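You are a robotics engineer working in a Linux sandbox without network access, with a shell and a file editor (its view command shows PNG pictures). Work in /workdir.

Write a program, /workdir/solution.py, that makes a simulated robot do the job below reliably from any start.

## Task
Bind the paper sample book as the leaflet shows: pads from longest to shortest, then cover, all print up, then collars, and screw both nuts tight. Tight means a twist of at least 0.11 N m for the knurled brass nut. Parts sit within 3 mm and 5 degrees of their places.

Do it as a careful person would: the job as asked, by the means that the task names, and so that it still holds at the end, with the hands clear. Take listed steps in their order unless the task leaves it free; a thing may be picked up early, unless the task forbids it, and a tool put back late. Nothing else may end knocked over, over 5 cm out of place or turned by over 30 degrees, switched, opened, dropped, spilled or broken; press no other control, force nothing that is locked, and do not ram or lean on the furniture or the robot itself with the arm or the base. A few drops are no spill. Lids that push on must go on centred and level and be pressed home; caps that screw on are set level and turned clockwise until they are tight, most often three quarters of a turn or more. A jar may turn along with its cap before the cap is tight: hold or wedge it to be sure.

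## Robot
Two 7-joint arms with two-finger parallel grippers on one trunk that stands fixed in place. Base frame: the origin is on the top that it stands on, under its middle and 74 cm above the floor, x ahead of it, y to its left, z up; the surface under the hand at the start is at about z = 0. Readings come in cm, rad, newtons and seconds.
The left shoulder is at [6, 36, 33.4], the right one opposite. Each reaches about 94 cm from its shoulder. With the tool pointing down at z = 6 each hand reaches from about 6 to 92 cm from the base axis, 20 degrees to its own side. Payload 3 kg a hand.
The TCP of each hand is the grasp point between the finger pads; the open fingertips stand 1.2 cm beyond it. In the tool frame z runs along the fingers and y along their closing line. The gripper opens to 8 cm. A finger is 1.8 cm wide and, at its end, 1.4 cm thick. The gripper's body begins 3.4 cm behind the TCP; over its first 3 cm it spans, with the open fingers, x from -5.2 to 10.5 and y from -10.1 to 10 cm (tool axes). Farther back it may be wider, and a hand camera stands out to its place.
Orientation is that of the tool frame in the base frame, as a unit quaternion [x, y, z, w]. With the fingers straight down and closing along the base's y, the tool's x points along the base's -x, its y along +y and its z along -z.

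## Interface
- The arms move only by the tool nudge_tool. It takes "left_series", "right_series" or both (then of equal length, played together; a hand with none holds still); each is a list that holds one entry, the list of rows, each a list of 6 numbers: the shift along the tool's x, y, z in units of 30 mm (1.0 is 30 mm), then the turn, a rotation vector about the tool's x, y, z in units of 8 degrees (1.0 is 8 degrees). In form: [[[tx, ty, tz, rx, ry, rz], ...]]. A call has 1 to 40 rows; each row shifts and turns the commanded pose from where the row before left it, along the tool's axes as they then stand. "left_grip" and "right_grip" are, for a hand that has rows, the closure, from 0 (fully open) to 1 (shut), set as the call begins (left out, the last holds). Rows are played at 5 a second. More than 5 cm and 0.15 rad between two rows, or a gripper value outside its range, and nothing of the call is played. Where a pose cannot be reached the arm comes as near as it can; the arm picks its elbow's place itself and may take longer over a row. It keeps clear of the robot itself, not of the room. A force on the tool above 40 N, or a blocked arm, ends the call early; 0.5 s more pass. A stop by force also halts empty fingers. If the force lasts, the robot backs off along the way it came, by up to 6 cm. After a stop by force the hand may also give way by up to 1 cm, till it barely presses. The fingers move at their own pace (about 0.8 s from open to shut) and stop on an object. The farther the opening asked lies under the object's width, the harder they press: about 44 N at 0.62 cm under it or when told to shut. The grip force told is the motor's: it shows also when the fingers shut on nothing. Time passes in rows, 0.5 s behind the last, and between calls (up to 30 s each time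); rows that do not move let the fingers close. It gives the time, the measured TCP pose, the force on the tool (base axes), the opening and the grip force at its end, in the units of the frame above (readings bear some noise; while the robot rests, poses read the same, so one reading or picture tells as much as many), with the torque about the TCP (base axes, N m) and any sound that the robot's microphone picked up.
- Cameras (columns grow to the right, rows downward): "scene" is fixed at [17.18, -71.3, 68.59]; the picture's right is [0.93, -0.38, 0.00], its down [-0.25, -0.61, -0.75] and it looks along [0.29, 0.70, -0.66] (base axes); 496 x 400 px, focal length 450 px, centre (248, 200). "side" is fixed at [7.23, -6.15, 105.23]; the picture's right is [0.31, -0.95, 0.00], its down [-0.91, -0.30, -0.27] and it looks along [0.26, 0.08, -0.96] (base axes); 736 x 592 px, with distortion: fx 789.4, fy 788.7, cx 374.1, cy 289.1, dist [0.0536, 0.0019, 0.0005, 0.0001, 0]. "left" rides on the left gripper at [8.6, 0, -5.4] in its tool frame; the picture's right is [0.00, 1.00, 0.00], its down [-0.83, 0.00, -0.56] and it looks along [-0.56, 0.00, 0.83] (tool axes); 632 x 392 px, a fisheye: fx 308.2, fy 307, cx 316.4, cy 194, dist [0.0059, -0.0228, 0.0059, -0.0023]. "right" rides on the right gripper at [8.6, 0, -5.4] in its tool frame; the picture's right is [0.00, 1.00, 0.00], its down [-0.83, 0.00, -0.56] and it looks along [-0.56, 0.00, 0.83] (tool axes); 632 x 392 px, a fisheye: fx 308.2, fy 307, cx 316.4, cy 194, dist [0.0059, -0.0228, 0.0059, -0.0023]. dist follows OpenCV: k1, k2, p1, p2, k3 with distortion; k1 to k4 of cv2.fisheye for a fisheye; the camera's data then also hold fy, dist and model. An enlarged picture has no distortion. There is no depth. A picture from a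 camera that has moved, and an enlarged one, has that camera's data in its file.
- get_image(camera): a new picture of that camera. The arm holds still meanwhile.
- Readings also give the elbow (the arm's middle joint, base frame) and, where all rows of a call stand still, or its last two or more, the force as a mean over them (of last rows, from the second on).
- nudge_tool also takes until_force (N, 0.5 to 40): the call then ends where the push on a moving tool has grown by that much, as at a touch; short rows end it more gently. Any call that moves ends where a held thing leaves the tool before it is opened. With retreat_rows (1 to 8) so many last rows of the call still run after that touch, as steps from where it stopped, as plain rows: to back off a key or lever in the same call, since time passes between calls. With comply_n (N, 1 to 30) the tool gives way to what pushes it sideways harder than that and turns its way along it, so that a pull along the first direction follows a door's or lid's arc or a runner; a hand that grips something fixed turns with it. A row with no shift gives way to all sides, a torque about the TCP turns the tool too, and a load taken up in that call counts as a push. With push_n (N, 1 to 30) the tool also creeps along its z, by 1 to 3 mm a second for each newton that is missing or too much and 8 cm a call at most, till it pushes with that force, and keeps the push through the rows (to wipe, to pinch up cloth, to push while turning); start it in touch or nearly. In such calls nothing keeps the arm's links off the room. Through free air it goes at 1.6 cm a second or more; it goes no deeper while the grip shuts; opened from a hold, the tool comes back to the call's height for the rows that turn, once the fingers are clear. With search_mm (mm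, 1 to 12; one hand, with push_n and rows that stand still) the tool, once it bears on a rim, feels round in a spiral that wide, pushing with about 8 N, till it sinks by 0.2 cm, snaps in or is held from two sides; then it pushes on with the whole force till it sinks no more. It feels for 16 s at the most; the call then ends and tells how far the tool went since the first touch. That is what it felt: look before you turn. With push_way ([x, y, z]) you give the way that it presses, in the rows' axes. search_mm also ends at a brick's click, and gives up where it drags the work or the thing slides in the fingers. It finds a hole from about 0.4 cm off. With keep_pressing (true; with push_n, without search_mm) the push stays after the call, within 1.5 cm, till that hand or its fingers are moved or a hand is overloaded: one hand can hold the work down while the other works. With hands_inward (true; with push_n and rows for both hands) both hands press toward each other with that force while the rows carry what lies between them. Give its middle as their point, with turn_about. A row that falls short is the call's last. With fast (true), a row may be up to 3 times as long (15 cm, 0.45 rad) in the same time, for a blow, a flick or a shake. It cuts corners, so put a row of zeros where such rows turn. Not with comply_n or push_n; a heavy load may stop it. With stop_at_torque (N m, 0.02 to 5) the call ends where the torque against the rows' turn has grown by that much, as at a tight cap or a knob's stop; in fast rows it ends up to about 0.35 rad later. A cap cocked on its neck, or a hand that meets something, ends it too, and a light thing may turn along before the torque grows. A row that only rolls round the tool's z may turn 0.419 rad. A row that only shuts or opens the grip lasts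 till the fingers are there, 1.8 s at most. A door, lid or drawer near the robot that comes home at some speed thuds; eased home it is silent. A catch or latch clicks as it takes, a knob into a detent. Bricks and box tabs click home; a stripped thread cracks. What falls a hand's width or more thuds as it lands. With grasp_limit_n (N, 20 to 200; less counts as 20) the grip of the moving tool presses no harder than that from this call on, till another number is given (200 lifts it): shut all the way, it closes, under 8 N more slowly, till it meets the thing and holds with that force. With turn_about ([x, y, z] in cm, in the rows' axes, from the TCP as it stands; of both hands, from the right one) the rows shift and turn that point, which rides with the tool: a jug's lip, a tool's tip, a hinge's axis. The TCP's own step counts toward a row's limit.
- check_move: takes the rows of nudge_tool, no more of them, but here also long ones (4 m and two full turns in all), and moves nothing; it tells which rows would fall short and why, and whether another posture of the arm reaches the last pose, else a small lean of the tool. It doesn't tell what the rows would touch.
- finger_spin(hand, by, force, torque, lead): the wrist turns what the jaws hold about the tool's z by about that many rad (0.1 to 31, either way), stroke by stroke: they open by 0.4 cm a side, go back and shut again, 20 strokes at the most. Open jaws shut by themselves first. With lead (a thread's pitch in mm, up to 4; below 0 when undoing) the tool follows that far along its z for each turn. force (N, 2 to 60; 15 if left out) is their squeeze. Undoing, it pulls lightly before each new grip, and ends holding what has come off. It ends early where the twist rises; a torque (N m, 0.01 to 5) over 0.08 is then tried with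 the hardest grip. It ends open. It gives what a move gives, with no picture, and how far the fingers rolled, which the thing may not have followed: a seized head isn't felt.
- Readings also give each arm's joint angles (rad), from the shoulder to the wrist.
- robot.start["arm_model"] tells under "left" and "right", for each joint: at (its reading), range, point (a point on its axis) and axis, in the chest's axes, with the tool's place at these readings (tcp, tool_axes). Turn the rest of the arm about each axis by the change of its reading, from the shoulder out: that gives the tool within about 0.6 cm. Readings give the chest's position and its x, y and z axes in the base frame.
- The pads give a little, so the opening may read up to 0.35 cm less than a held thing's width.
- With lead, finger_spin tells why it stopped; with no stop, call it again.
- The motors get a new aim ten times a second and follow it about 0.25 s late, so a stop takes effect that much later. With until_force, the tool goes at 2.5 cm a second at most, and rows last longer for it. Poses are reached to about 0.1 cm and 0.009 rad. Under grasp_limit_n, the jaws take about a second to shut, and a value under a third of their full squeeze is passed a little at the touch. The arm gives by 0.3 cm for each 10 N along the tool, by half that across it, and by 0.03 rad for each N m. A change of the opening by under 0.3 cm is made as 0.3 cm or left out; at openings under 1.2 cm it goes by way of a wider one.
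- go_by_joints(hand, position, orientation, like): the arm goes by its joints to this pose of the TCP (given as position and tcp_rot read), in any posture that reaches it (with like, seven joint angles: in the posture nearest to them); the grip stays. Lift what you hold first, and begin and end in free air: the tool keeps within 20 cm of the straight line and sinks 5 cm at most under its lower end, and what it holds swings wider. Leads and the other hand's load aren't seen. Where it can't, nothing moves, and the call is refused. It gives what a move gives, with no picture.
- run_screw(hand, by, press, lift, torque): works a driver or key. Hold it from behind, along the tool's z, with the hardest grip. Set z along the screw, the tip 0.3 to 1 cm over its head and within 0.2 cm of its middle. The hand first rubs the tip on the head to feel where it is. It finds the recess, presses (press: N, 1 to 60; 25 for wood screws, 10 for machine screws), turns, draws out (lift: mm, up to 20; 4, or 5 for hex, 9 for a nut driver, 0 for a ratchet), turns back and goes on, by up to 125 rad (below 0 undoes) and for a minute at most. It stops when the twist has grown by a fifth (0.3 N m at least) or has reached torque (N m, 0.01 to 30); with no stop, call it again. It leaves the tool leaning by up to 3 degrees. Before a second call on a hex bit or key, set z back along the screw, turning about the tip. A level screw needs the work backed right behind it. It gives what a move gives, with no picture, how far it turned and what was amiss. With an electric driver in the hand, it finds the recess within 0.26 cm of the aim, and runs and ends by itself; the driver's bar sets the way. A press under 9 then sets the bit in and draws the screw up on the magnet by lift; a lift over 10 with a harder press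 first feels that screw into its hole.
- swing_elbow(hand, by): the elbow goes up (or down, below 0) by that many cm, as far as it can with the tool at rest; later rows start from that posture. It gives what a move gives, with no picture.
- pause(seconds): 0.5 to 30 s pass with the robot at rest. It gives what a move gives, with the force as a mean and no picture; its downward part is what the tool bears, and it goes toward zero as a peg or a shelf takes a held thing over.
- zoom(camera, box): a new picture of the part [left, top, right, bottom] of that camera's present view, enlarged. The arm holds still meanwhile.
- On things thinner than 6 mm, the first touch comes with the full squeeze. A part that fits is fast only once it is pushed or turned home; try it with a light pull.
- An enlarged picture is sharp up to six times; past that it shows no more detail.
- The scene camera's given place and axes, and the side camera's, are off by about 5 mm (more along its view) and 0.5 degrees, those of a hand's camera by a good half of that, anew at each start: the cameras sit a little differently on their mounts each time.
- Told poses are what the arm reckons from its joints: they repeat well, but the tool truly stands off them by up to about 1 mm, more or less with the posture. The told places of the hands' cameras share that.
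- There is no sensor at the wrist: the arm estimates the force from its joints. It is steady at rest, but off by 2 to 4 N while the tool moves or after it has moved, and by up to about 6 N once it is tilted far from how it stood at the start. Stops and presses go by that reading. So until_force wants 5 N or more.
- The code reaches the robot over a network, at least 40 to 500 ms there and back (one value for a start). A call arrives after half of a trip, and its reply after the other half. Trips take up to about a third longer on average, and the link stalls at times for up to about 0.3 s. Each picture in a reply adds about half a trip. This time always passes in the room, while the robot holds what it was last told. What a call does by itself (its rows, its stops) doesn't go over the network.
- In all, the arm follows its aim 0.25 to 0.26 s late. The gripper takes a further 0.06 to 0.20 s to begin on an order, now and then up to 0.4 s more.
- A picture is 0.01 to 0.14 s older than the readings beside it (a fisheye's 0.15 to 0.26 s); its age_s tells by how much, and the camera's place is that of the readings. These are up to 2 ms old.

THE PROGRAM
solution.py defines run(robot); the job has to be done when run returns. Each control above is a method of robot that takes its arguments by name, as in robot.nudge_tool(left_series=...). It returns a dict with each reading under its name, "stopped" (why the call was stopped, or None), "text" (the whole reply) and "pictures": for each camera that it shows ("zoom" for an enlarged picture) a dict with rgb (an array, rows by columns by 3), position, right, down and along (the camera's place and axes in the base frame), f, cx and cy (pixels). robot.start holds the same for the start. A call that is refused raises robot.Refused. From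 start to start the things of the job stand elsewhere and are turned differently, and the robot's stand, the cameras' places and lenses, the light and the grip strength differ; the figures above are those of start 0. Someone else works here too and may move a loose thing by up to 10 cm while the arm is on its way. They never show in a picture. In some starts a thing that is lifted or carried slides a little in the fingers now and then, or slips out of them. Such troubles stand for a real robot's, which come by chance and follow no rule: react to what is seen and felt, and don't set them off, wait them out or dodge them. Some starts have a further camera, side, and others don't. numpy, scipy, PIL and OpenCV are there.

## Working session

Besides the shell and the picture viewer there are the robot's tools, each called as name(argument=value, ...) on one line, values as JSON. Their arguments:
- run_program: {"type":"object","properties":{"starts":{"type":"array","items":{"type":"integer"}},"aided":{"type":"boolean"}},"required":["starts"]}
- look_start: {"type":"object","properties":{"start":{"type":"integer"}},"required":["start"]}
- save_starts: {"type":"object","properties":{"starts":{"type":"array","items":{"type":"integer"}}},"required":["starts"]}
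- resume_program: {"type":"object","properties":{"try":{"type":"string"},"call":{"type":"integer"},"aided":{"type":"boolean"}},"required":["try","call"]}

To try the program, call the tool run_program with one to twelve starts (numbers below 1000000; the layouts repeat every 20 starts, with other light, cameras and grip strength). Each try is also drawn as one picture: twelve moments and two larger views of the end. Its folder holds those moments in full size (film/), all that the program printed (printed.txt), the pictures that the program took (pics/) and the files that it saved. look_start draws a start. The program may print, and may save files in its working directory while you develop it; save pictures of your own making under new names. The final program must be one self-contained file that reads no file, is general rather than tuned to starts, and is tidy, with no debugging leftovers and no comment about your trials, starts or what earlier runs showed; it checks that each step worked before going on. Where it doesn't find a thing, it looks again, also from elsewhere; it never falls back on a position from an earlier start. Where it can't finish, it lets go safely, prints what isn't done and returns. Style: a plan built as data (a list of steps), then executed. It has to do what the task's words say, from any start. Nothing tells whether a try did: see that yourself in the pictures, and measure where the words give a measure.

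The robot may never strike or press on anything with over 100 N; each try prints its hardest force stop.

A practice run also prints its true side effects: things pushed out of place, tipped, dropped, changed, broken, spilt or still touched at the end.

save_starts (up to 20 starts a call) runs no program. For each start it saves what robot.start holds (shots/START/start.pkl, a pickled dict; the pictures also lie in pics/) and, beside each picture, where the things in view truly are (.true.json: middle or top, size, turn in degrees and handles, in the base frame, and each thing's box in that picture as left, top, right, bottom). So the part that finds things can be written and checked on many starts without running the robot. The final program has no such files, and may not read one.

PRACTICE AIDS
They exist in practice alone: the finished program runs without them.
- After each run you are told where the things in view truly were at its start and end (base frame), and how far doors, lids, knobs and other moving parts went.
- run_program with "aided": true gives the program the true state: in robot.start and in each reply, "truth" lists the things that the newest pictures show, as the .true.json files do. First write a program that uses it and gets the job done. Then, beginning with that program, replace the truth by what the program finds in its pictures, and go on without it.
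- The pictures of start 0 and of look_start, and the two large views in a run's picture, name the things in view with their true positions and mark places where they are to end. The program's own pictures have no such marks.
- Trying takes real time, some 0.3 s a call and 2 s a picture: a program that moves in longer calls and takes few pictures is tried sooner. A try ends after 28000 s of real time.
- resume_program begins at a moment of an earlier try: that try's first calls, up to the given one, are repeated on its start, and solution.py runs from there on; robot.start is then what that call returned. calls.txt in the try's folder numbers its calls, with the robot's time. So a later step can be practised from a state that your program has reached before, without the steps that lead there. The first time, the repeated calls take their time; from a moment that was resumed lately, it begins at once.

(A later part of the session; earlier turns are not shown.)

```bash
cd /workdir; cat src/z_debug.py; cat exp/drop.py; cat build.py ls.sh lg.sh; cat dev.py fd.py t26.py t33.py sm.py
```

```text
# ======================= development appendix =======================
import os, pickle, sys, time, traceback
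_CFG = dict(probe=False, resume=None, stop=None, pics=True, skip=(), limit=7200)
#CFG#
_LOG = open('log.txt', 'w'); _T0 = time.time(); _S = dict(calls=0, pic=0, binder=None)
os.makedirs('dbg', exist_ok=True)
def _f(v, n=2): return '[' + ' '.join(('%.*f' % (n, x)) for x in np.ravel(v)) + ']'
def _log(*a): print(*a, file=_LOG, flush=True)
def _who(skip=2):
    f = sys._getframe(skip); names = []
    while f and len(names) < 3:
        n = f.f_code.co_name
        if not n.startswith(('_', '<')) and n not in ('call', 'drive', 'play', 'move', 'best_of', 'carry_out', 'run'): names.append(n)
        f = f.f_back
    return '<'.join(names)
_call0 = Link.call
def _call(self, control, **a):
    if time.time() - _S.get('t1', time.time()) > _CFG['limit']: raise _Stop
    try: r = _call0(self, control, **a)
    except Setback as e:
        _log('  REFUSED', control, str(e)[:300]); raise
    _S['calls'] += 1
    if control == 'check_move':
        if 'fall short' in r['text']: _log('  chk-no', _who(), r['text'][22:110].replace('\n', ' '))
    elif control in ('zoom', 'get_image'):
        if 'truth' in r: _S['truth'] = r['truth']
    else:
        h = a.get('hand') or ('left' if 'left_series' in a else 'right')
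        R = Rotation.from_quat(r[h + '_tcp_rot']).as_matrix()
        _log('  #%d %s %s t%.1f r%.0f %s y%.0f p%.0f o%.2f/%.0f F%s M%s' % (_S['calls'], h[0], _who(), r['clock'], time.time() - _S.setdefault('t1', time.time()), _f(r[h + '_position']), wrap(heading(R[:, 1]) - 90), np.degrees(np.arcsin(R[2, 0])),
             r[h + '_opening'], r[h + '_gripper_force'], _f(r[h + '_force'], 0), _f(r[h + '_moment'])), ('STOP ' + r['stopped'][:90]) if r['stopped'] else '', r.get('sound') or '',
             ' | '.join(l for l in r['text'].splitlines() if not l.startswith(('left_', 'right_', 'chest', 'clock')))[:500] if control == 'finger_spin' or 'stop_at_torque' in a else '', _f(r[h + '_joint angles']) if 'travel' in _who() or control == 'go_by_joints' else '')
    return r
Link.call = _call
def _draw(view, shape, pose, text):
    im = view.rgb[..., ::-1].copy()
    for u in view.drawn(shape, pose)[1]: cv2.circle(im, (int(u[0] * 16), int(u[1] * 16)), 14, (255, 0, 255), -1, cv2.LINE_AA, 4)
    cv2.putText(im, text, (3, 16), 0, 0.55, (0, 0, 0), 4); cv2.putText(im, text, (3, 16), 0, 0.55, (255, 255, 255), 1)
    return im
def _near(pose):
    T = [t for t in _S.get('truth') or [] if 'leaflet' not in t['name']]
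    if not T: return ''
    t = min(T, key=lambda t: np.linalg.norm(pose.p - t['centre']))
    return 'vs %s %s y%.0f T%s' % (t['name'][:12], _f(pose.p - t['centre']), t['yaw'], t['tilt'])
def _report(tag, views, shape, m, dt, extra=None):
    _S['pic'] += 1
    _log('  fit%03d %s s%.2f %s y%.1f T%.1f %.1fs' % (_S['pic'], tag, m.score, _f(m.pose.p), m.pose.yaw, m.pose.tilt, dt), _near(m.pose) if not isinstance(shape, Group) else '')
    if _CFG['pics']:
        cv2.imwrite('dbg/%03d_%s.jpg' % (_S['pic'], tag.split('<')[0]), np.hstack([_draw(v, shape, m.pose, '%d %s %.2f' % (_S['pic'], tag[:30], m.score)) for v in views]))
        vs = [dict(rgb=cv2.imencode('.jpg', v.rgb, [1, 96])[1], free=cv2.imencode('.png', v.free)[1], p=v.camera.p, R=v.camera.R, focal=v.focal, centre=v.centre, dist=v.dist) for v in views]
        sd = ('slab', shape.half, shape.holes) if isinstance(shape, Slab) else ('nut' if shape is NUT else 'collar',) if isinstance(shape, Turned) else ('group', [(s.z, s.r, s is NUT, o) for s, o in shape.members])
        pickle.dump(dict(views=vs, shape=sd, pose=(m.pose.p, m.pose.R), score=m.score, extra=extra, truth=_S.get('truth')), open('dbg/%03d.pkl' % _S['pic'], 'wb'))
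_identify0 = identify
def identify(views, shape, poses, freedom, play, good, axes=np.eye(3)):
    t = time.time(); m = _identify0(views, shape, poses, freedom, play, good, axes)
    _report(_who(), views, shape, m, time.time() - t, dict(poses=[(p.p, p.R) for p in poses], freedom=freedom, play=play, good=good, axes=axes)); return m
def _wrap(cls, name, after):
    f0 = getattr(cls, name)
    def _w(self, *a, **k):
        t = time.time(); r = f0(self, *a, **k); after(self, a, r, time.time() - t); return r
    setattr(cls, name, _w)
def _after_survey(b, a, r, dt):
    _S['pic'] += 1; im = b.overview.rgb[..., ::-1].copy(); im = cv2.resize(im, None, fx=2, fy=2)
    for t in b.things:
        if t.pose:
            for u in b.overview.drawn(t.shape, t.pose)[1] * 2 + 0.5: cv2.circle(im, (int(u[0] * 16), int(u[1] * 16)), 12, (255, 0, 255), -1, cv2.LINE_AA, 4)
    cv2.imwrite('dbg/%03d_survey.jpg' % _S['pic'], im)
    _log('  survey%03d %.1fs' % (_S['pic'], dt), ' '.join('%s%s%.0f' % (t.name[0], _f(t.pose.p[:2], 1), t.pose.yaw) for t in b.supports + [b.leaflet]), 'book', _f(b.book.p), '%.1f' % b.book.yaw)
_wrap(Bench, 'survey', _after_survey)
_wrap(Bench, 'refit_boards', lambda b, a, r, dt: _log('  boards', [(_f(t.pose.p[:2]), round(t.pose.yaw, 1)) for t in (*b.pad_boards, b.cover_board)]))
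_wrap(Bench, 'calibrate', lambda b, a, r, dt: _log('  calibrated', a[0].side, _f(a[0].mount.p), _f(b.book.p)))
_wrap(Bench, 'refine', lambda b, a, r, dt: _log('  refined', a[0].name, '%.2f' % r.score, _f(r.pose.p), 'y%.1f T%.1f' % (r.pose.yaw, r.pose.tilt)))
_wrap(Bench, 'sweep_for', lambda b, a, r, dt: _log('  swept %.0fs' % dt, [(p.name, _f(p.pose.p), round(p.pose.tilt)) if p.pose else None for p in a[0]]))
_share0 = share_out
def share_out(parts, sightings, taken):
    r = _share0(parts, sightings, taken); _log('  share', [(p.name, round(m.score, 2), _f(m.pose.p, 1)) for p, m in r.items()]); return r
_wrap(Handler, 'choose_grasp', lambda b, a, r, dt: _log('  grasp %.1fs' % dt, a[0].side, a[1].name, r and ('cost %.2f' % r.cost, _f(r.hold.inverse.p), 'pitch %.0f' % np.degrees(np.arcsin((a[1].pose @ r.hold.inverse).R[2, 0])), _f(r.hold.R[:, 2]), round(r.opening, 2))))
_wrap(Handler, 'way_out', lambda b, a, r, dt: _log('  way_out %.1fs' % dt, _f(r)))
_wrap(Handler, 'check_load', lambda b, a, r, dt: _log('  hold', _f(a[0].hold.p), 'mouth', _f(b.book.inverse @ a[0].pose @ a[0].hold @ a[0].load.mouth)))
_wrap(Binder, 'try_twist', lambda b, a, r, dt: _log('  TWIST %.2f' % r))
_wrap(Binder, 'gap_under_nut', lambda b, a, r, dt: _log('  GAP', a[0], '%.2f' % r, [(_f(t['centre']), t['yaw']) for t in _S.get('truth') or [] if 'nut' in t['name'] or 'back' in t['name']]))
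def _nut_truth(b, tag):
    b.left.look(b.book @ box_corners((1.5, 3, 1)))
    _log('  NUTS', tag, [(_f(t['centre'][::2], 1), t['yaw']) for t in _S.get('truth') or [] if 'nut' in t['name'] or 'back' in t['name']])
_roll0 = Hand.roll
def _roll(self, degrees, opening):
    _roll0(self, degrees, opening)
    if _CFG['probe'] and degrees < 0 and sys._getframe(1).f_code.co_name == 'tighten_nut': _nut_truth(_S['binder'], 'stroke')
Hand.roll = _roll
_wrap(Binder, 'reach_for_nut', lambda b, a, r, dt: _CFG['probe'] and _nut_truth(b, 'reach'))
def _probe(b):
    for i in (0, 1):
        b.hover_over_nut(i, STROKE); b.right.close(20); b.reach_for_nut(i)
        _log('  PROBE', i)
        for k in range(14): b.try_twist()
        _nut_truth(b, 'after14'); b.left.roll(-14 * TRIAL_TURN, NUT_CLEAR)
        for k in range(2):
            b.left.roll(2 * STROKE, NUT_HARD_GRIP); b.left.roll(-2 * STROKE, NUT_CLEAR); _nut_truth(b, 'extra')
        b.right.open(FULL_OPENING); b.leave_nut()
def _plain(o):
    if isinstance(o, Pose): return ('P', o.p, o.R)
    return o
def _unplain(o): return Pose(o[1], o[2]) if isinstance(o, tuple) and o and isinstance(o[0], str) and o[0] == 'P' else o
def _save(b, i):
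    st = dict(index=i, calls=_S['calls'], book=_plain(b.book), things=[(_plain(t.pose), _plain(t.seat), t.bound) for t in b.things],
              hands=[{k: _plain(getattr(h, k)) for k in ('aim', 'lens', 'mount', 'calibrated', 'posture')} for h in (b.left, b.right)])
    pickle.dump(st, open('state%02d.pkl' % i, 'wb'))
_carry0 = Binder.carry_out
class _Stop(Exception): pass
def _carry(self, step):
    i = PLAN.index(step); _S['binder'] = self
    if _S.get('state'):
        st = _S['state']
        if i < st['index']: return True
        _S['state'] = None; _S['calls'] = st['calls']; self.book = _unplain(st['book'])
        for t, (p, s, bd) in zip(self.things, st['things']): t.pose, t.seat, t.bound = _unplain(p), _unplain(s), bd
        for h, d in zip((self.left, self.right), st['hands']):
            for k, v in d.items(): setattr(h, k, _unplain(v))
        if '_experiment' in globals(): _experiment(self); raise _Stop
    if i in _CFG['skip']: return True
    if _CFG['stop'] is not None and _CFG['stop'] <= i < 18: return True
    _save(self, i); _log('== STEP %d %s calls %d clock %.0f real %.0f' % (i, step.title, _S['calls'], self.left.link.reading['clock'], time.time() - _T0))
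    if _CFG['probe'] and i == 18 and all(n.bound for n in self.nuts) and not _S.get('probed'):
        _S['probed'] = True
        try: _probe(self)
        except Setback: pass
    def action(b, *a):
        try: step.action(b, *a)
        except (ValueError, cv2.error): _log('!! SETBACK CRASH', traceback.format_exc()); raise
    return _carry0(self, step._replace(action=action))
Binder.carry_out = _carry
_sb0 = Setback.__init__
def _sb(self, *a): _sb0(self, *a); _log('!! SETBACK', *a)
Setback.__init__ = _sb
_run0 = run
def run(robot):
    if _CFG['resume']:
        _S['state'] = pickle.load(open('/workdir/runs/' + _CFG['resume'], 'rb'))
        robot.start['pictures'] = {s: h['lens'] for s, h in zip(('left', 'right'), _S['state']['hands'])}
    try: _run0(robot)
    except _Stop: pass
    except Exception:
        _log(traceback.format_exc()); raise
    import resource; _log('== END real %.0f rss %d MB' % (time.time() - _S.get('t1', _T0), resource.getrusage(0).ru_maxrss / 1024))

# practice only: let go of the load at a random moment, to exercise the recovery
import random
_D = dict(plan=None, rng=None, done={})
_pick0 = Handler.take
def _pick(self, hand, thing, grasp, tool):
    if _D['rng'] is None: _D['rng'] = random.Random(int(abs(self.book.p[1]) * 1e5) + _CFG.get('seed', 0))
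    rng = _D['rng']; n = _D['done'].get(id(thing), 0); _D['plan'] = None
    _pick0(self, hand, thing, grasp, tool)
    if n < 1 and rng.random() < _CFG.get('p', 0.6):
        _D['plan'] = rng.choice(_CFG.get('where', ['travel', 'travel', 'travel', 'across', 'across', 'above', 'entered'])); _D['done'][id(thing)] = n + 1
Handler.take = _pick
_play0 = Hand.play
def _play(self, poses, opening=None, **options):
    names = []; f = sys._getframe(1)
    while f: names.append(f.f_code.co_name); f = f.f_back
    names = [n for n in names if n != 'move']
    kind = {'travel': 'travel', 'enter': 'across', 'settle': 'above', 'pass_shoulder': 'entered'}.get(names[0])
    if self.load and _D['plan'] and kind == _D['plan']:
        _D['plan'] = None; k = _D['rng'].randrange(len(poses)) if kind != 'entered' else 0
        if k: _play0(self, poses[:k], opening, **options)
        thing = self.load; self.load = None
        _log('!! TESTDROP', thing.name, kind, _f((self.pose @ self.hold).p))
        rest = poses[k:k + 2] if kind in ('travel', 'across') else [self.aim]
        _play0(self, rest, min(self.opening + 0.8, 8)); self.load = thing; self.lose_load()
    return _play0(self, poses, opening, **options)
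Hand.play = _play
"""build.py [final] [key=value ...] [exp=file]"""
import glob,sys
src=''.join(open(f).read() for f in sorted(glob.glob('/workdir/src/[a-y]_*.py')))
if 'final' not in sys.argv:
    kv=dict(a.split('=',1) for a in sys.argv[1:] if '=' in a); exp=kv.pop('exp',None)
    cfg=''.join('_CFG[%r] = %s\n'%(k,repr(v) if k=='resume' else v) for k,v in kv.items())
    src+=open('/workdir/src/z_debug.py').read().replace('#CFG#',cfg)
    if exp: src+=open(exp).read()
compile(src,'solution.py','exec'); open('/workdir/solution.py','w').write(src); print(len(src.splitlines()),'lines')
#!/bin/bash
# compact log view: ls.sh run [pattern]
grep -E "${2:-STEP|SETBACK|REFUSED|STOP|END|Trace|Error}" /workdir/runs/$1*/log.txt -h | sed 's/ *$//' | cut -c1-${3:-170}
#!/bin/bash
# lg.sh run "from regex" nth lines [width]
f=$(ls -d /workdir/runs/$1*)/log.txt; n=$(grep -nE "$2" $f | sed -n "${3:-1}p" | cut -d: -f1)
tail -n +$n $f | grep -vE "boards|keep_posture|settle<|survey[0-9]|open<survey|<return_to" | head -${4:-20} | sed -E 's/ M\[[^]]*\]//; s/ +\[(-?[0-9.]+ ){6}-?[0-9.]+\]$//; s/ r[0-9]+ \[/ [/; s/ +$//; s/ [0-9.]+s vs / vs /; s/paper *//; s/^ +//' | cut -c1-${5:-170}
import glob,pickle,time,sys,os
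_src=''.join(open(f).read() for f in sorted(glob.glob('/workdir/src/[a-y]_*.py')))
exec(compile(_src,'src','exec'))
from mont import mont
np.set_printoptions(precision=3,suppress=True,linewidth=200)
def load(f): return pickle.load(open(sorted(glob.glob(f))[0],'rb'))
def mkview(c,mount=None):
    cam=Pose(c['position'],Rotation.from_matrix(np.column_stack([c['right'],c['down'],c['along']])).as_matrix())
    if mount is not None: cam=cam@mount
    v=View(c['rgb'],cam,np.array([c['f'],c.get('fy',c['f'])]),np.array([c['cx'],c['cy']])-0.5,c.get('dist'))
    if c.get('dist') is not None: v.free[c['rgb'].max(axis=2)<6]=0
    return v
def draw(view,items,crop=None,w=None):
    im=view.rgb[...,::-1].copy(); k=1
    allp=[]
    if crop is not None:
        pts=np.vstack([view.project(p@s.visible_edges(p.inverse@view.camera.p)[:,:3]) for s,p in items])
        c=(pts.min(0)+pts.max(0))/2; h=np.ptp(pts,axis=0).max()/2*crop+2; k=(w or 400)/(2*h)
        M=np.array([[k,0,-k*(c[0]-h)],[0,k,-k*(c[1]-h)]]); im=cv2.warpAffine(im,M,((w or 400),)*2,flags=cv2.INTER_CUBIC)
    else: M=np.array([[1,0,0],[0,1,0.]])
    for (s,p),col in zip(items,itertools.cycle([(255,0,255),(255,255,0),(0,255,255),(0,0,255)])):
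        for u in view.drawn(s,p)[1]:
            q=M@np.r_[u,1]; cv2.circle(im,(int(q[0]*16),int(q[1]*16)),14,col,-1,cv2.LINE_AA,4)
    return im
def label(im,t):
    cv2.putText(im,t,(3,14),0,0.45,(0,0,0),3); cv2.putText(im,t,(3,14),0,0.45,(255,255,255),1); return im
def tr(c,n): return [t for t in c['truth0'] if n in t['name']]
from sm import *
import re
def fits(pattern,tag):
    for d in sorted(glob.glob('runs/'+pattern)):
        for l in open(d+'/log.txt'):
            m=re.match(r'\s+fit(\d+) (\S+) ',l)
            if m and re.search(tag,m.group(2)) and os.path.exists('%s/dbg/%s.pkl'%(d,m.group(1))):
                yield d[5:]+'/'+m.group(1), m.group(2), pickle.load(open('%s/dbg/%s.pkl'%(d,m.group(1)),'rb'))
B=Binder(FakeRobot())
def thing_of(F):
    s=F['shape']
    if s[0]=='slab': return min(B.sheets,key=lambda t:abs(t.half[0]-s[1][0]))
    return B.nuts[0] if s[0]=='nut' else B.collars[0]
def truth_of(F,t):
    T=[x for x in F['truth'] or [] if t.name.split()[0] in x['name'] and 'board' not in x['name']]
    return min(T,key=lambda x:np.linalg.norm(x['centre']-F['pose'][0])) if T else None
from fd import *
def state(run,step):
    st=pickle.load(open('runs/%s/state%02d.pkl'%(run,step),'rb')); b=Binder(FakeRobot()); b.book=unplain(st['book'])
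    for t,(p,s,bd) in zip(b.things,st['things']): t.pose,t.seat,t.bound=unplain(p),unplain(s),bd
    b.can_reach=lambda h,tool: -200<h.yaw_of(tool)<50
    return b
if __name__=='__main__':
  for run,step,part in (('033_start42',11,1),('033_start43',10,0),('033_start54',11,1),('033_start57',10,0),('033_start50',13,3),('033_start52',13,3),('033_start59',13,3),('033_start58',4,1),('033_start58',4,0)):
    b=state(run,step); P=(b.collars+b.nuts)[part]
    if run[-2:] in '42 43 54 57 50':
        F=[F for n,tag,F in fits(run,'refine<examine')][-1]; P.pose=Pose(*F['pose'])
    if step<10:
        for t in b.sheets: t.bound=True
        b.set_book(b.book)
    t0=time.time(); G=list(shifting_grasps(P)); t1=time.time(); g=b.choose_grasp(b.left,P,G,b.resting_places)
    print(run,P.name,P.pose.p,'axis',P.pose.R[:,2],'board',b.cover_board.pose.p[:2],len(G),'%.1f %.1fs'%(t1-t0,time.time()-t1))
    if g:
        tool=P.pose@g.hold.inverse; d=next(b.resting_places(P,g.hold))
        print('    cost %.2f'%g.cost,g.hold.p,'w%.2f o%.2f'%(g.width,g.opening),'yaw %.0f pitch %.0f'%(b.left.yaw_of(tool),np.degrees(np.arcsin(tool.R[2,0]))),'-> ',d.p,'yaw %.0f'%b.left.yaw_of(d),righting_pitch(P,g.hold.R),'lean %.0f'%P.lean((d@g.hold).R))
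from t26 import *
import json,sys
def overviews(run):
    for j in sorted(glob.glob('runs/%s/pics/*_left.json'%run)):
        c=json.load(open(j))
        if np.linalg.norm(np.array(c['position'])-(15.4,0,35.4))<1.2: yield j,c
def view_of(b,run,j,c,cal=True):
    st=pickle.load(open('runs/%s/state01.pkl'%run,'rb')); h=b.left; lens=st['hands'][0]['lens']; c['rgb']=cv2.imread(j[:-4]+'png')[...,::-1].copy()
    st0=pickle.load(open('runs/%s/state00.pkl'%run,'rb')); m0=unplain(st0['hands'][0]['mount']); m1=unplain(st['hands'][0]['mount'])
    cam=Pose(c['position'],Rotation.from_matrix(np.column_stack([c['right'],c['down'],c['along']])).as_matrix())
    tool=cam@m0.inverse; v=View(c['rgb'],tool@(m1 if cal else m0),np.array([c['f'],c['fy']]),np.array([c['cx'],c['cy']])-0.5,c['dist'])
    for part in finger_parts(1.5): v.cover(tool@part)
    v.free[v.rgb.max(axis=2)<5]=0
    return v
if __name__=='__main__':
  for run in sorted(os.path.basename(d) for d in glob.glob('runs/'+sys.argv[1])):
    O=list(overviews(run)); b=state(run,1); out=[]
    for k,cal in ((0,False),(1,True)):
        b.overview=view_of(b,run,*O[k],cal); t0=time.time()
        if k==0:
            for s in b.pad_boards+[b.mat]: s.pose=None
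        for s in b.supports: s.pose=b.spot(s,hidden_by=b.sheets+b.supports,good=0.65)
        v=b.overview.without(t.pose@t.corners for t in b.sheets)
        out.append(' '.join('%s%s%.0f(%.2f)'%(t.name[0],np.round(t.pose.p[:2],1),t.pose.yaw,fit([v],t.shape,t.pose,LYING_FLAT,0.3).score+0.6*v.colour_contrast(t,t.pose)) for t in b.supports[1:])+' %.1fs'%(time.time()-t0))
    print(run,out[1],flush=True)
from dev import *
def unpack(d):
    v=View(cv2.imdecode(d['rgb'],1),Pose(d['p'],d['R']),d['focal'],d['centre'],d['dist']); v.free=cv2.imdecode(d['free'],0); return v
def unplain(o): return Pose(o[1],o[2]) if o else None
class FakeRobot:
    Refused=Exception
    def __init__(s): s.start=load('shots/*/start.pkl')
def bench(D):
    b=Binder(FakeRobot())
    for t,(n,p) in zip(b.things,D['things']): t.pose=unplain(p)
    b.book=unplain(D['book']); b.overview=unpack(D['overview']); return b
RUNS=sorted(glob.glob('runs/*/small.pkl'))
def small(D): return [t for t in D['truth'] if 'nut' in t['name'] or 'collar' in t['name']]
```

```bash
cd /workdir; ls runs/ | grep 038; ./ls.sh 038_start60 "STEP|SETBACK|TESTDROP|END|way_out" 150; ls runs/038_start60/film | head -20; ls runs/038_start60/
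```

```text
038_start60
038_start71
038_start73
038_start75
038_start76
038_start79
== STEP 0 find the parts calls 0 clock 0 real 0
== STEP 1 put on the purple pad calls 41 clock 65 real 134
== STEP 2 put on the blue pad calls 75 clock 118 real 191
!! TESTDROP blue pad above [29.49 3.07 8.60]
!! SETBACK the blue pad slipped out of the fingers
== STEP 3 put on the green pad calls 141 clock 203 real 280
!! TESTDROP green pad travel [25.29 -22.09 5.85]
!! SETBACK the green pad slipped out of the fingers
== STEP 4 put on the yellow pad calls 201 clock 281 real 355
!! TESTDROP yellow pad travel [33.64 8.16 9.44]
!! SETBACK the yellow pad slipped out of the fingers
!! SETBACK the yellow pad is not to be seen lying print up
!! SETBACK the yellow pad is not to be seen lying print up
!! SETBACK the yellow pad is not to be seen lying print up
!! SETBACK the yellow pad is not to be seen lying print up
!! SETBACK the left hand did not get through: it fell short
!! SETBACK the yellow pad is not to be seen lying print up
!! SETBACK the yellow pad is not to be seen lying print up
!! SETBACK the yellow pad is not to be seen lying print up
== STEP 18 take the hands away calls 325 clock 428 real 538
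== END real 540 rss 189 MB
00_0s.png
01_42s.png
02_70s.png
03_86s.png
04_117s.png
05_138s.png
06_174s.png
07_207s.png
08_261s.png
09_313s.png
10_390s.png
11_434s.png
calls.txt
dbg
film
film.png
log.txt
pics
printed.txt
solution.py
state00.pkl
state01.pkl
state02.pkl
state03.pkl
state04.pkl
state18.pkl
```

```bash
cd /workdir; grep -h -A6 "way_out" runs/038*/log.txt | cut -c1-170 | head -60
```

```text
  way_out 3.1s [0.12 7.00 0.00]
  way_out 5.5s [0.12 7.00 0.00]
!! SETBACK neither hand can get at the green pad
  #350 l travel<return_to<survey t352.0 r446 [23.86 -0.05 30.12] y-0 p0 o1.53/0 F[-1 1 -0] M[-0.17 -0.02 -0.03]    [0.45 -0.50 0.63 2.56 0.34 1.02 0.84]
  #351 l open<survey<add_sheet t352.7 r446 [23.88 -0.05 30.15] y0 p0 o1.53/0 F[-0 -0 -0] M[-0.05 0.03 -0.02]    
  fit068 match_posts<find_book<survey s0.76 [29.29 5.93 7.39] y90.2 T0.0 0.2s 
  survey069 15.2s m[29.2 -2.9]90 p[36.8 -31.3]-0 p[36.6 25.7]0 c[44.2 -2.8]90 l[60.4 -2.7]-90 book [29.08 5.82 7.39] 90.3
  fit070 match_sheet<find_sheet<add_sheet s0.80 [51.47 27.22 0.22] y87.7 T4.3 1.7s vs yellow paper [2.07 1.72 -1.68] y-90 T0
--
  way_out 2.4s [0.10 7.00 0.00]
  way_out 2.2s [0.10 7.00 0.00]
!! SETBACK neither hand can get at the green pad
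  #395 l travel<return_to<survey t416.1 r538 [23.89 0.21 29.67] y-0 p-0 o1.53/0 F[-1 2 0] M[-0.20 -0.08 0.08]    [0.40 -0.52 0.69 2.57 0.37 1.02 0.81]
  #396 l open<survey<add_sheet t416.9 r538 [23.92 0.20 29.69] y-0 p-0 o1.53/0 F[-1 2 -0] M[-0.16 -0.07 0.10]    
  fit080 match_posts<find_book<survey s0.76 [29.30 5.91 7.39] y90.0 T0.0 0.2s 
  survey081 12.6s m[29.2 -3.0]90 p[36.7 -31.4]-0 p[36.6 25.6]0 c[44.2 -2.9]90 l[60.4 -2.8]-91 book [29.08 5.82 7.39] 90.3
  fit082 match_sheet<find_sheet<add_sheet s0.79 [50.57 26.03 1.13] y89.0 T2.2 1.5s vs yellow paper [1.17 0.53 -0.77] y-90 T0
--
  way_out 2.4s [0.13 7.00 0.00]
  way_out 2.4s [0.13 7.00 0.00]
!! SETBACK neither hand can get at the green pad
== STEP 18 take the hands away calls 402 clock 435 real 573
== END real 572 rss 192 MB
--
  way_out 3.2s [0.17 -7.00 0.00]
  way_out 3.2s [0.17 -7.00 0.00]
!! SETBACK neither hand can get at the pink pad
  #321 l travel<return_to<survey t558.1 r610 [24.05 -0.00 30.07] y0 p0 o7.03/0 F[1 1 0] M[-0.16 0.28 -0.03]    [0.43 -0.50 0.64 2.56 0.35 1.02 0.83]
  #322 l open<survey<add_sheet t560.8 r611 [24.07 -0.00 30.06] y0 p0 o1.52/0 F[1 1 0] M[-0.16 0.30 0.00]    
  fit093 match_posts<find_book<survey s0.36 [28.89 11.27 7.53] y96.7 T0.0 0.3s 
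  fit094 match_posts<find_book<survey s0.14 [34.39 -24.85 7.50] y99.1 T0.0 0.2s 
  fit095 match_posts<find_book<survey s0.04 [32.64 -33.31 7.50] y-82.5 T0.0 0.2s 
--
  way_out 2.8s [0.89 -1.79 0.00]
  #89 l travel<drag_clear<rearrange t149.4 r227 [33.49 -2.20 6.05] y-90 p-0 o0.20/0 F[-1 0 -1] M[0.08 0.03 -0.01]    [1.05 0.34 -0.09 2.48 0.09 0.33 -0.69]
  #90 l feel<drag_clear<rearrange t156.5 r232 [33.54 -2.23 2.53] y-90 p-0 o0.20/0 F[-1 1 3] M[-0.02 -0.03 0.06] STOP stopped in row 33 (left hand): the force on the tool 
  #91 l feel<drag_clear<rearrange t157.8 r234 [33.55 -2.23 2.53] y-90 p-0 o0.20/0 F[-1 0 3] M[0.10 -0.08 0.10] STOP stopped in row 4 (left hand): the force on the tool ch
  #92 l drag_clear<rearrange<add_sheet t158.6 r235 [33.56 -2.23 2.53] y-90 p-0 o0.20/1 F[-2 1 8] M[0.12 0.01 0.09]    
  #93 l drag_clear<rearrange<add_sheet t160.3 r238 [34.40 -3.95 2.44] y-90 p-0 o0.20/0 F[-1 1 3] M[0.07 0.11 -0.03]    
  #94 l drag_clear<rearrange<add_sheet t161.9 r239 [34.44 -3.95 5.81] y-90 p-0 o0.20/0 F[-2 -1 1] M[0.22 -0.14 -0.16]    
--
  way_out 2.9s [1.58 -1.22 0.00]
  #178 l travel<drag_clear<rearrange t288.1 r364 [33.50 -0.76 6.00] y-90 p0 o0.32/0 F[-1 0 1] M[0.03 0.03 0.03]    [1.00 0.32 -0.06 2.52 0.07 0.31 -0.69]
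  #179 l feel<drag_clear<rearrange t294.3 r368 [33.65 -0.75 3.13] y-90 p0 o0.32/0 F[0 -3 3] M[0.19 0.03 0.04] STOP stopped in row 29 (left hand): the force on the tool ch
  #180 l feel<drag_clear<rearrange t295.6 r370 [33.55 -0.72 3.09] y-90 p0 o0.32/0 F[-0 -1 3] M[0.29 0.05 -0.01] STOP stopped in row 4 (left hand): the force on the tool c
  #181 l drag_clear<rearrange<add_sheet t296.4 r371 [33.61 -0.78 3.08] y-90 p0 o0.36/0 F[-2 -0 7] M[0.25 0.00 -0.13]    
  #182 l drag_clear<rearrange<add_sheet t298.1 r374 [35.15 -1.87 2.81] y-90 p0 o0.32/0 F[1 0 -0] M[0.00 0.18 0.03]    
  #183 l drag_clear<rearrange<add_sheet t299.7 r375 [35.13 -1.89 6.38] y-90 p0 o0.32/0 F[0 -0 -0] M[0.20 0.13 -0.10]    
--
  way_out 3.2s [1.11 1.67 0.00]
  #201 l travel<drag_clear<rearrange t336.3 r418 [34.88 -1.58 6.19] y0 p-0 o0.26/0 F[-0 -1 0] M[0.25 0.10 0.10]    [0.79 0.34 0.11 2.47 -0.11 0.33 1.00]
  #202 l feel<drag_clear<rearrange t343.2 r422 [34.93 -1.58 2.68] y0 p-0 o0.26/0 F[-1 0 1] M[0.04 -0.06 0.16] STOP stopped in row 32 (left hand): the force on the tool ch
  #203 l feel<drag_clear<rearrange t345.5 r424 [34.69 -1.56 2.10] y0 p-0 o0.26/0 F[-0 -0 2] M[0.20 -0.02 0.17] STOP stopped in row 9 (left hand): the force on the tool ch
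  #204 l feel<drag_clear<rearrange t346.7 r427 [34.67 -1.61 2.09] y-0 p-0 o0.26/0 F[-1 0 1] M[0.09 -0.05 0.03] STOP stopped in row 3 (left hand): the force on the tool ch
  #205 l drag_clear<rearrange<add_sheet t347.4 r429 [34.68 -1.59 2.09] y-0 p-0 o0.27/1 F[-2 -0 5] M[0.05 -0.02 0.00]    
  #206 l drag_clear<rearrange<add_sheet t349.2 r434 [35.82 -0.04 2.08] y-0 p-0 o0.27/0 F[-2 -4 4] M[0.05 0.02 0.01]    
--
  way_out 2.8s [-1.03 1.71 0.00]
  #226 l travel<drag_clear<rearrange t397.1 r499 [36.31 -0.20 5.73] y0 p0 o0.37/0 F[-2 1 0] M[-0.04 0.08 -0.04]    [0.78 0.35 0.08 2.48 -0.07 0.32 0.93]
  #227 l feel<drag_clear<rearrange t404.2 r504 [36.33 -0.20 2.10] y0 p0 o0.37/0 F[-2 -1 1] M[0.19 -0.12 0.14] STOP stopped in row 33 (left hand): the force on the tool ch
```

View /workdir/runs/038_start60/film/11_434s.png

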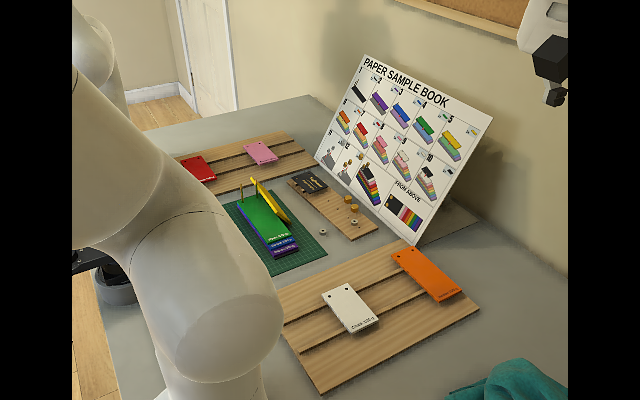

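```bash
cd /workdir; ./lg.sh 038_start60 "TESTDROP yellow" 1 40 150; ./lg.sh 038_start79 "way_out" 1 1; grep -E "way_out|match_sheet|refined|SETBACK|TESTDROP" runs/038_start79/log.txt | cut -c1-150 | head -40
```

```text
!! TESTDROP yellow pad travel [33.64 8.16 9.44]
#221 l travel<sight_posts<enter t307.9 [30.84 4.67 10.00] y-91 p10 o6.32/0 F[-0 -1 -3]
!! SETBACK the yellow pad slipped out of the fingers
#223 l rise<clear_hands t309.7 [30.83 4.70 14.01] y-91 p10 o6.32/0 F[0 -2 -2]
fit061 match_posts<find_book<survey s0.75 [29.69 10.99 7.52] y89.4 T0.0 0.2s
fit063 match_sheet<find_sheet<add_sheet s0.61 [22.17 23.68 6.73] y89.7 T0.2 vs red pa [-1.43 -6.82 4.83] y-90 T0
#232 l travel<stand_over<find_sheet t324.5 [26.28 23.72 21.76] y-0 p0 o1.56/0 F[-1 -0 -2]
fit064 match_sheet<find_sheet<add_sheet s0.42 [22.18 23.77 6.59] y89.5 T2.3 vs red pa [-1.42 -6.73 4.69] y-90 T0
!! SETBACK the yellow pad is not to be seen lying print up
fit065 match_posts<find_book<survey s0.75 [29.67 10.96 7.52] y89.4 T0.0 0.1s
fit067 match_sheet<find_sheet<add_sheet s0.59 [23.82 29.11 1.72] y89.7 T0.3 vs red pa [0.22 -1.39 -0.18] y-90 T0
chk-no reaches<stand_over<find_sheet hort: row 2 (row 2: the arm would meet the robot's body; short by 3.5 cm and 0.0 rad; an
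chk-no reaches<stand_over<find_sheet hort: row 2 (row 2: joint 4 at its end (1 is at the shoulder); short by 3.1 cm and 0.0 r
chk-no reaches<stand_over<find_sheet hort: row 2 (row 2: joint 4 at its end (1 is at the shoulder); short by 3.9 cm and 0.0 r
chk-no reaches<stand_over<find_sheet hort: row 3 (row 3: the arm would meet the robot's body; short by 5.7 cm and 0.0 rad; an
chk-no reaches<stand_over<find_sheet hort: row 4 (row 4: joint 2, 4 at its end (1 is at the shoulder); short by 6.1 cm and 0.
chk-no reaches<stand_over<find_sheet hort: row 2 (row 2: the arm would meet the robot's body; short by 3.1 cm and 0.0 rad; no
chk-no reaches<stand_over<find_sheet hort: row 2 (row 2: the arm would meet the robot's body; short by 2.5 cm and 0.0 rad; no
chk-no reaches<stand_over<find_sheet hort: row 2 (row 2: the arm would meet the robot's body; short by 4.0 cm and 0.0 rad; no
chk-no reaches<stand_over<find_sheet hort: row 3 (row 3: joint 2, 4 at its end (1 is at the shoulder); short by 2.9 cm and 0.
chk-no reaches<stand_over<find_sheet hort: row 4 (row 4: joint 2, 4 at its end (1 is at the shoulder); short by 5.8 cm and 0.
#256 l travel<stand_over<find_sheet t343.5 [33.70 29.15 13.66] y-0 p25 o1.56/0 F[-1 -2 -2]
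fit068 match_sheet<find_sheet<add_sheet s0.44 [23.71 29.04 2.05] y89.8 T1.4 vs red pa [0.11 -1.46 0.15] y-90 T0
!! SETBACK the yellow pad is not to be seen lying print up
#259 l rise<clear_hands t346.1 [33.72 29.09 13.99] y-0 p25 o1.56/0 F[-0 -1 -2]
fit069 match_posts<find_book<survey s0.74 [29.68 11.02 7.52] y89.5 T0.0 0.5s
fit071 match_sheet<find_sheet<add_sheet s0.79 [51.27 -28.20 0.09] y92.7 T4.5 vs orange [1.87 -1.70 -1.81] y-90 T0
#268 l travel<stand_over<find_sheet t360.4 [55.20 -27.87 15.06] y2 p0 o1.56/0 F[-1 0 -3]
fit072 match_sheet<find_sheet<add_sheet s0.55 [49.44 -27.28 1.90] y89.9 T0.6 vs orange [0.04 -0.78 0.00] y-90 T0
!! SETBACK the yellow pad is not to be seen lying print up
fit073 match_posts<find_book<survey s0.75 [29.67 10.91 7.52] y89.6 T0.0 0.3s
fit075 match_sheet<find_sheet<add_sheet s0.61 [22.09 23.61 6.71] y89.8 T0.4 vs red pa [-1.51 -6.89 4.81] y-90 T0
chk-no reaches<stand_over<find_sheet hort: row 2 (row 2: joint 2, 4 at its end (1 is at the shoulder); short by 0.6 cm and 0.
#279 l travel<stand_over<find_sheet t376.5 [25.59 22.44 21.84] y-20 p0 o1.56/0 F[-0 -1 -2]
fit076 match_sheet<find_sheet<add_sheet s0.39 [22.08 23.53 6.81] y89.7 T1.3 vs red pa [-1.52 -6.97 4.91] y-90 T0
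!! SETBACK the yellow pad is not to be seen lying print up
!! SETBACK the left hand did not get through: it fell short
fit077 match_posts<find_book<survey s0.73 [29.68 10.96 7.52] y89.6 T0.0 0.2s
fit079 match_sheet<find_sheet<add_sheet s0.62 [22.14 23.63 6.68] y89.8 T0.3 vs red pa [-1.46 -6.87 4.78] y-90 T0
#292 l travel<stand_over<find_sheet t394.1 [26.20 23.71 21.69] y-0 p0 o1.56/0 F[-0 -1 -3]
way_out 2.8s [0.89 -1.79 0.00]
  fit012 match_sheet<find_sheet<add_sheet s0.81 [32.32 24.33 1.93] y89.7 T0.5 0.1s vs purple paper [0.02 0.63 0.03] y-90 T0
  refined purple pad 0.80 [32.31 24.32 1.90] y89.8 T0.0
  refined purple pad 0.85 [32.26 23.74 1.90] y89.9 T0.0
!! TESTDROP purple pad across [33.47 -2.88 8.61]
!! SETBACK the purple pad slipped out of the fingers
  fit019 match_sheet<find_sheet<add_sheet s0.85 [33.74 -1.68 0.74] y86.7 T5.1 1.6s vs purple paper [-0.06 0.42 -0.16] y-93 T5
  fit020 match_sheet<find_sheet<add_sheet s0.55 [33.79 -1.67 0.66] y86.7 T4.7 1.9s vs purple paper [-0.01 0.43 -0.24] y-93 T5
  refined purple pad 0.55 [33.79 -1.67 0.66] y86.7 T4.7
  refined purple pad 0.70 [33.71 -2.08 0.80] y86.4 T5.4
  way_out 2.8s [0.89 -1.79 0.00]
  fit025 match_sheet<find_sheet<add_sheet s0.91 [34.61 -3.39 0.68] y86.9 T5.1 0.1s vs purple paper [-0.09 0.31 -0.12] y-93 T5
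  fit026 match_sheet<find_sheet<add_sheet s0.57 [34.57 -3.39 0.74] y87.0 T5.4 2.1s vs purple paper [-0.13 0.31 -0.06] y-93 T5
  refined purple pad 0.49 [34.48 -3.38 0.87] y86.8 T0.0
  refined purple pad 0.73 [34.58 -3.77 0.80] y86.7 T4.8
  refined purple pad 0.68 [29.45 -2.66 0.86] y90.2 T0.0
  fit036 match_sheet<find_sheet<add_sheet s0.94 [41.08 -33.04 1.19] y90.0 T0.5 0.1s vs blue paper p [0.18 0.26 -0.71] y-90 T0
  refined blue pad 0.88 [40.56 -32.37 1.90] y89.6 T0.0
  refined blue pad 0.86 [40.78 -33.27 1.90] y90.0 T0.0
!! TESTDROP blue pad across [34.85 -1.85 8.28]
!! SETBACK the blue pad slipped out of the fingers
  fit043 match_sheet<find_sheet<add_sheet s0.57 [33.12 -0.69 1.33] y82.0 T7.0 1.5s vs blue paper p [-0.28 0.41 -0.07] y-98 T12
  fit044 match_sheet<find_sheet<add_sheet s0.56 [33.39 -0.69 1.27] y81.4 T10.7 1.9s vs blue paper p [-0.01 0.41 -0.13] y-98 T12
  refined blue pad 0.59 [33.45 -0.77 1.05] y82.3 T11.2
  way_out 2.9s [1.58 -1.22 0.00]
  fit048 match_sheet<find_sheet<add_sheet s0.88 [34.62 -1.47 0.97] y86.4 T12.3 0.1s vs blue paper p [-0.08 0.33 -0.13] y-94 T12
  fit049 match_sheet<find_sheet<add_sheet s0.60 [34.62 -1.46 0.98] y86.4 T12.2 1.9s vs blue paper p [-0.08 0.34 -0.12] y-94 T12
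  refined blue pad 0.60 [34.62 -1.46 0.98] y86.4 T12.2
  way_out 3.2s [1.11 1.67 0.00]
  fit053 match_sheet<find_sheet<add_sheet s0.88 [36.39 0.22 0.48] y91.7 T0.8 3.7s vs blue paper p [-0.01 0.32 -0.12] y-88 T0
  refined blue pad 0.84 [35.96 0.24 1.21] y91.4 T0.0
  refined blue pad 0.88 [36.27 -0.08 0.59] y91.1 T0.0
  way_out 2.8s [-1.03 1.71 0.00]
  fit058 match_sheet<find_sheet<add_sheet s0.89 [35.42 1.94 0.52] y91.8 T0.9 0.1s vs blue paper p [-0.08 0.34 -0.08] y-88 T0
  refined blue pad 0.87 [35.43 1.97 0.60] y91.4 T0.0
  refined blue pad 0.77 [35.41 1.64 0.60] y91.7 T0.0
!! SETBACK the blue pad cannot be taken the right way round
  fit064 match_sheet<find_sheet<add_sheet s0.80 [32.34 24.77 1.84] y89.6 T0.6 0.1s vs blue paper p [-0.06 0.67 -0.06] y-90 T0
  refined blue pad 0.77 [32.34 24.77 1.90] y89.6 T0.0
  refined blue pad 0.84 [32.29 24.14 1.90] y89.5 T0.0
  refined blue pad 0.78 [29.48 -1.87 1.46] y90.3 T0.0
```

```bash
cd /workdir; ./lg.sh 038_start73 "TESTDROP cover" 1 75 150 | grep -vE "chk-no|match_posts<find_book|rise<"
```

```text
!! TESTDROP cover travel [29.45 5.59 8.97]
#475 l travel<sight_posts<enter t643.2 [29.46 5.97 9.71] y-90 p20 o6.29/0 F[0 0 0]
!! SETBACK the cover slipped out of the fingers
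fit138 match_sheet<find_sheet<add_sheet s0.83 [29.41 5.59 5.62] y89.3 T1.7 vs front cover [0.01 -0.01 0.02] y-90 T0
fit139 refine<find_sheet<add_sheet s0.81 [29.42 5.60 5.59] y89.3 T1.8 vs front cover [0.02 -0.00 -0.01] y-90 T0
refined cover 0.84 [29.51 5.61 5.65] y89.5 T0.0
grasp 1.1s left cover ('cost 1.40', '[0.70 0.00 1.25]', 'pitch 0', '[0.00 0.00 -1.00]', 7.0)
#487 l travel<pick_up<add_sheet t658.2 [29.49 6.40 10.42] y-90 p0 o6.96/0 F[-2 0 -0]
fit140 refine<last_look<pick_up s0.59 [29.45 5.62 5.59] y89.8 T0.8 vs front cover [0.05 0.02 -0.01] y-90 T0
refined cover 0.58 [29.43 5.56 5.65] y89.5 T0.0
#490 l feel<take<pick_up t663.0 [29.45 6.32 6.97] y-90 p0 o6.96/0 F[1 2 0]
#491 l close<take<pick_up t664.6 [29.40 6.35 6.98] y-90 p0 o0.00/24 F[-1 1 3]
#492 l open<take<pick_up t666.0 [29.41 6.33 6.90] y-90 p0 o6.97/0 F[-0 0 -0]
!! SETBACK the fingers did not close on the cover
fit143 match_sheet<find_sheet<add_sheet s0.79 [29.48 5.49 5.54] y89.1 T1.7 vs front cover [-0.02 -0.01 -0.06] y-90 T0
fit144 refine<find_sheet<add_sheet s0.79 [29.48 5.49 5.54] y89.1 T1.7 vs front cover [-0.02 -0.01 -0.06] y-90 T0
refined cover 0.84 [29.54 5.49 5.65] y89.2 T0.0
grasp 0.9s left cover ('cost 1.90', '[-1.40 -0.00 1.25]', 'pitch 0', '[0.00 0.00 -1.00]', 7.0)
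#504 l travel<pick_up<add_sheet t678.9 [29.47 4.20 10.46] y-91 p0 o6.96/0 F[-0 1 -0]
fit145 refine<last_look<pick_up s0.66 [29.49 5.41 5.47] y89.6 T0.7 vs front cover [-0.01 -0.09 -0.13] y-90 T0
refined cover 0.62 [29.50 5.42 5.65] y89.5 T0.0
#508 l feel<take<pick_up t684.9 [29.54 4.02 6.92] y-90 p0 o6.96/0 F[-1 0 0]
#509 l close<take<pick_up t686.2 [29.55 4.01 6.99] y-90 p0 o0.00/23 F[-1 -0 2]
#510 l open<take<pick_up t687.6 [29.46 4.05 6.89] y-90 p0 o7.01/0 F[-0 0 0]
!! SETBACK the fingers did not close on the cover
fit148 match_sheet<find_sheet<add_sheet s0.75 [28.77 5.51 5.59] y87.7 T1.4 vs front cover [-0.03 0.01 -0.01] y-92 T0
fit149 refine<find_sheet<add_sheet s0.72 [28.79 5.52 5.55] y87.7 T1.3 vs front cover [-0.01 0.02 -0.05] y-92 T0
refined cover 0.82 [28.85 5.52 5.65] y88.1 T0.0
grasp 1.1s left cover ('cost 1.43', '[0.00 0.00 1.25]', 'pitch 0', '[0.00 0.00 -1.00]', 7.0)
#522 l travel<pick_up<add_sheet t701.4 [28.81 5.62 10.41] y-92 p0 o7.05/0 F[-0 1 0]
fit150 refine<last_look<pick_up s0.70 [28.79 5.43 5.50] y88.1 T0.2 vs front cover [-0.01 -0.07 -0.10] y-92 T0
refined cover 0.69 [28.78 5.43 5.65] y88.1 T0.0
#525 l feel<take<pick_up t706.9 [28.74 5.55 6.55] y-92 p0 o7.05/0 F[0 0 0]
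#526 l close<take<pick_up t708.6 [28.84 5.53 6.59] y-92 p0 o5.53/30 F[1 0 2]
#527 l lift<pick_up<add_sheet t710.0 [28.79 5.56 9.50] y-92 p0 o5.53/30 F[0 0 -0]
#530 l travel<sight_posts<enter t711.1 [29.47 5.60 9.84] y-90 p0 o5.53/30 F[0 1 -1]
fit151 check_load<sight_posts<enter s0.84 [29.43 5.51 8.87] y89.3 T1.7 vs front cover [-0.07 -0.09 -0.03] y-90 T1
hold [-0.09 -0.04 0.97] mouth [-2.41 0.01 1.17]
fit152 match_posts<locate_posts<sight_posts s0.25 [29.66 10.59 7.57] y90.0 T0.0 0.3s
!! SETBACK the posts are not where they were
#537 l travel<put_down<clear_hands t717.7 [32.44 30.70 6.35] y-90 p1 o5.53/30 F[-0 1 -0]
#538 l put_down<clear_hands t719.1 [32.40 30.73 4.07] y-90 p1 o5.53/29 F[-1 1 0]
#539 l feel<put_down<clear_hands t721.5 [32.45 30.72 3.26] y-90 p1 o5.53/30 F[-0 1 1] STOP stopped in row 9 (left hand): the force on the tool changed
#540 l feel<put_down<clear_hands t722.6 [32.37 30.73 3.24] y-90 p1 o5.53/30 F[0 1 0] STOP stopped in row 3 (left hand): the force on the tool changed 
#541 l open<put_down<clear_hands t723.6 [32.38 30.72 3.24] y-90 p1 o6.92/0 F[0 1 0]
#542 l put_down<clear_hands t725.1 [32.39 30.79 6.71] y-90 p1 o6.92/0 F[-0 2 -1]
fit155 match_sheet<find_sheet<add_sheet s0.75 [32.63 30.97 2.22] y89.8 T0.3 vs front cover [0.33 0.27 -0.18] y-90 T0
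fit156 refine<find_sheet<add_sheet s0.75 [32.62 30.97 2.23] y89.8 T0.3 vs front cover [0.32 0.27 -0.17] y-90 T0
refined cover 0.74 [32.88 31.41 1.75] y89.8 T0.0
grasp 1.0s left cover ('cost 0.88', '[-0.45 0.00 1.14]', 'pitch 30', '[0.50 0.00 -0.87]', 7.0)
#553 l travel<pick_up<add_sheet t738.5 [32.81 30.92 6.39] y-90 p30 o7.03/0 F[-0 0 -0]
fit157 refine<last_look<pick_up s0.89 [32.33 30.76 2.24] y89.8 T0.9 vs front cover [0.03 0.06 -0.16] y-90 T0
refined cover 0.87 [32.33 30.76 2.28] y89.8 T0.0
#556 l feel<take<pick_up t743.4 [32.26 30.24 3.34] y-90 p30 o7.03/0 F[1 0 0]
#557 l close<take<pick_up t745.1 [32.26 30.21 3.33] y-90 p30 o5.53/30 F[1 0 1]
#558 l lift<pick_up<add_sheet t746.7 [32.26 30.23 6.83] y-90 p30 o5.53/30 F[0 1 -1]
#561 l travel<sight_posts<enter t751.1 [29.38 4.99 9.63] y-90 p30 o5.53/30 F[0 1 0]
fit158 check_load<sight_posts<enter s0.92 [29.34 5.54 8.60] y89.1 T0.9 vs front cover [-0.06 -0.06 -0.10] y-91 T0
hold [-0.04 -0.04 1.17] mouth [-2.37 0.10 0.99]
fit159 match_posts<locate_posts<sight_posts s0.39 [29.62 11.27 7.66] y84.1 T0.0 0.3s
!! SETBACK the posts are not where they were
#568 l travel<put_down<clear_hands t756.9 [32.12 29.88 6.21] y-90 p29 o5.53/30 F[1 0 -0]
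#569 l put_down<clear_hands t758.1 [32.23 29.93 3.95] y-90 p29 o5.53/30 F[1 0 -0]
#570 l feel<put_down<clear_hands t760.2 [32.20 29.86 3.31] y-90 p29 o5.53/30 F[0 0 0] STOP stopped in row 8 (left hand): the force on the tool changed
#571 l feel<put_down<clear_hands t761.4 [32.20 29.89 3.31] y-90 p29 o5.53/30 F[0 -0 0] STOP stopped in row 3 (left hand): the force on the tool change
#572 l open<put_down<clear_hands t762.6 [32.20 29.89 3.30] y-90 p29 o6.93/0 F[1 0 -1]
```

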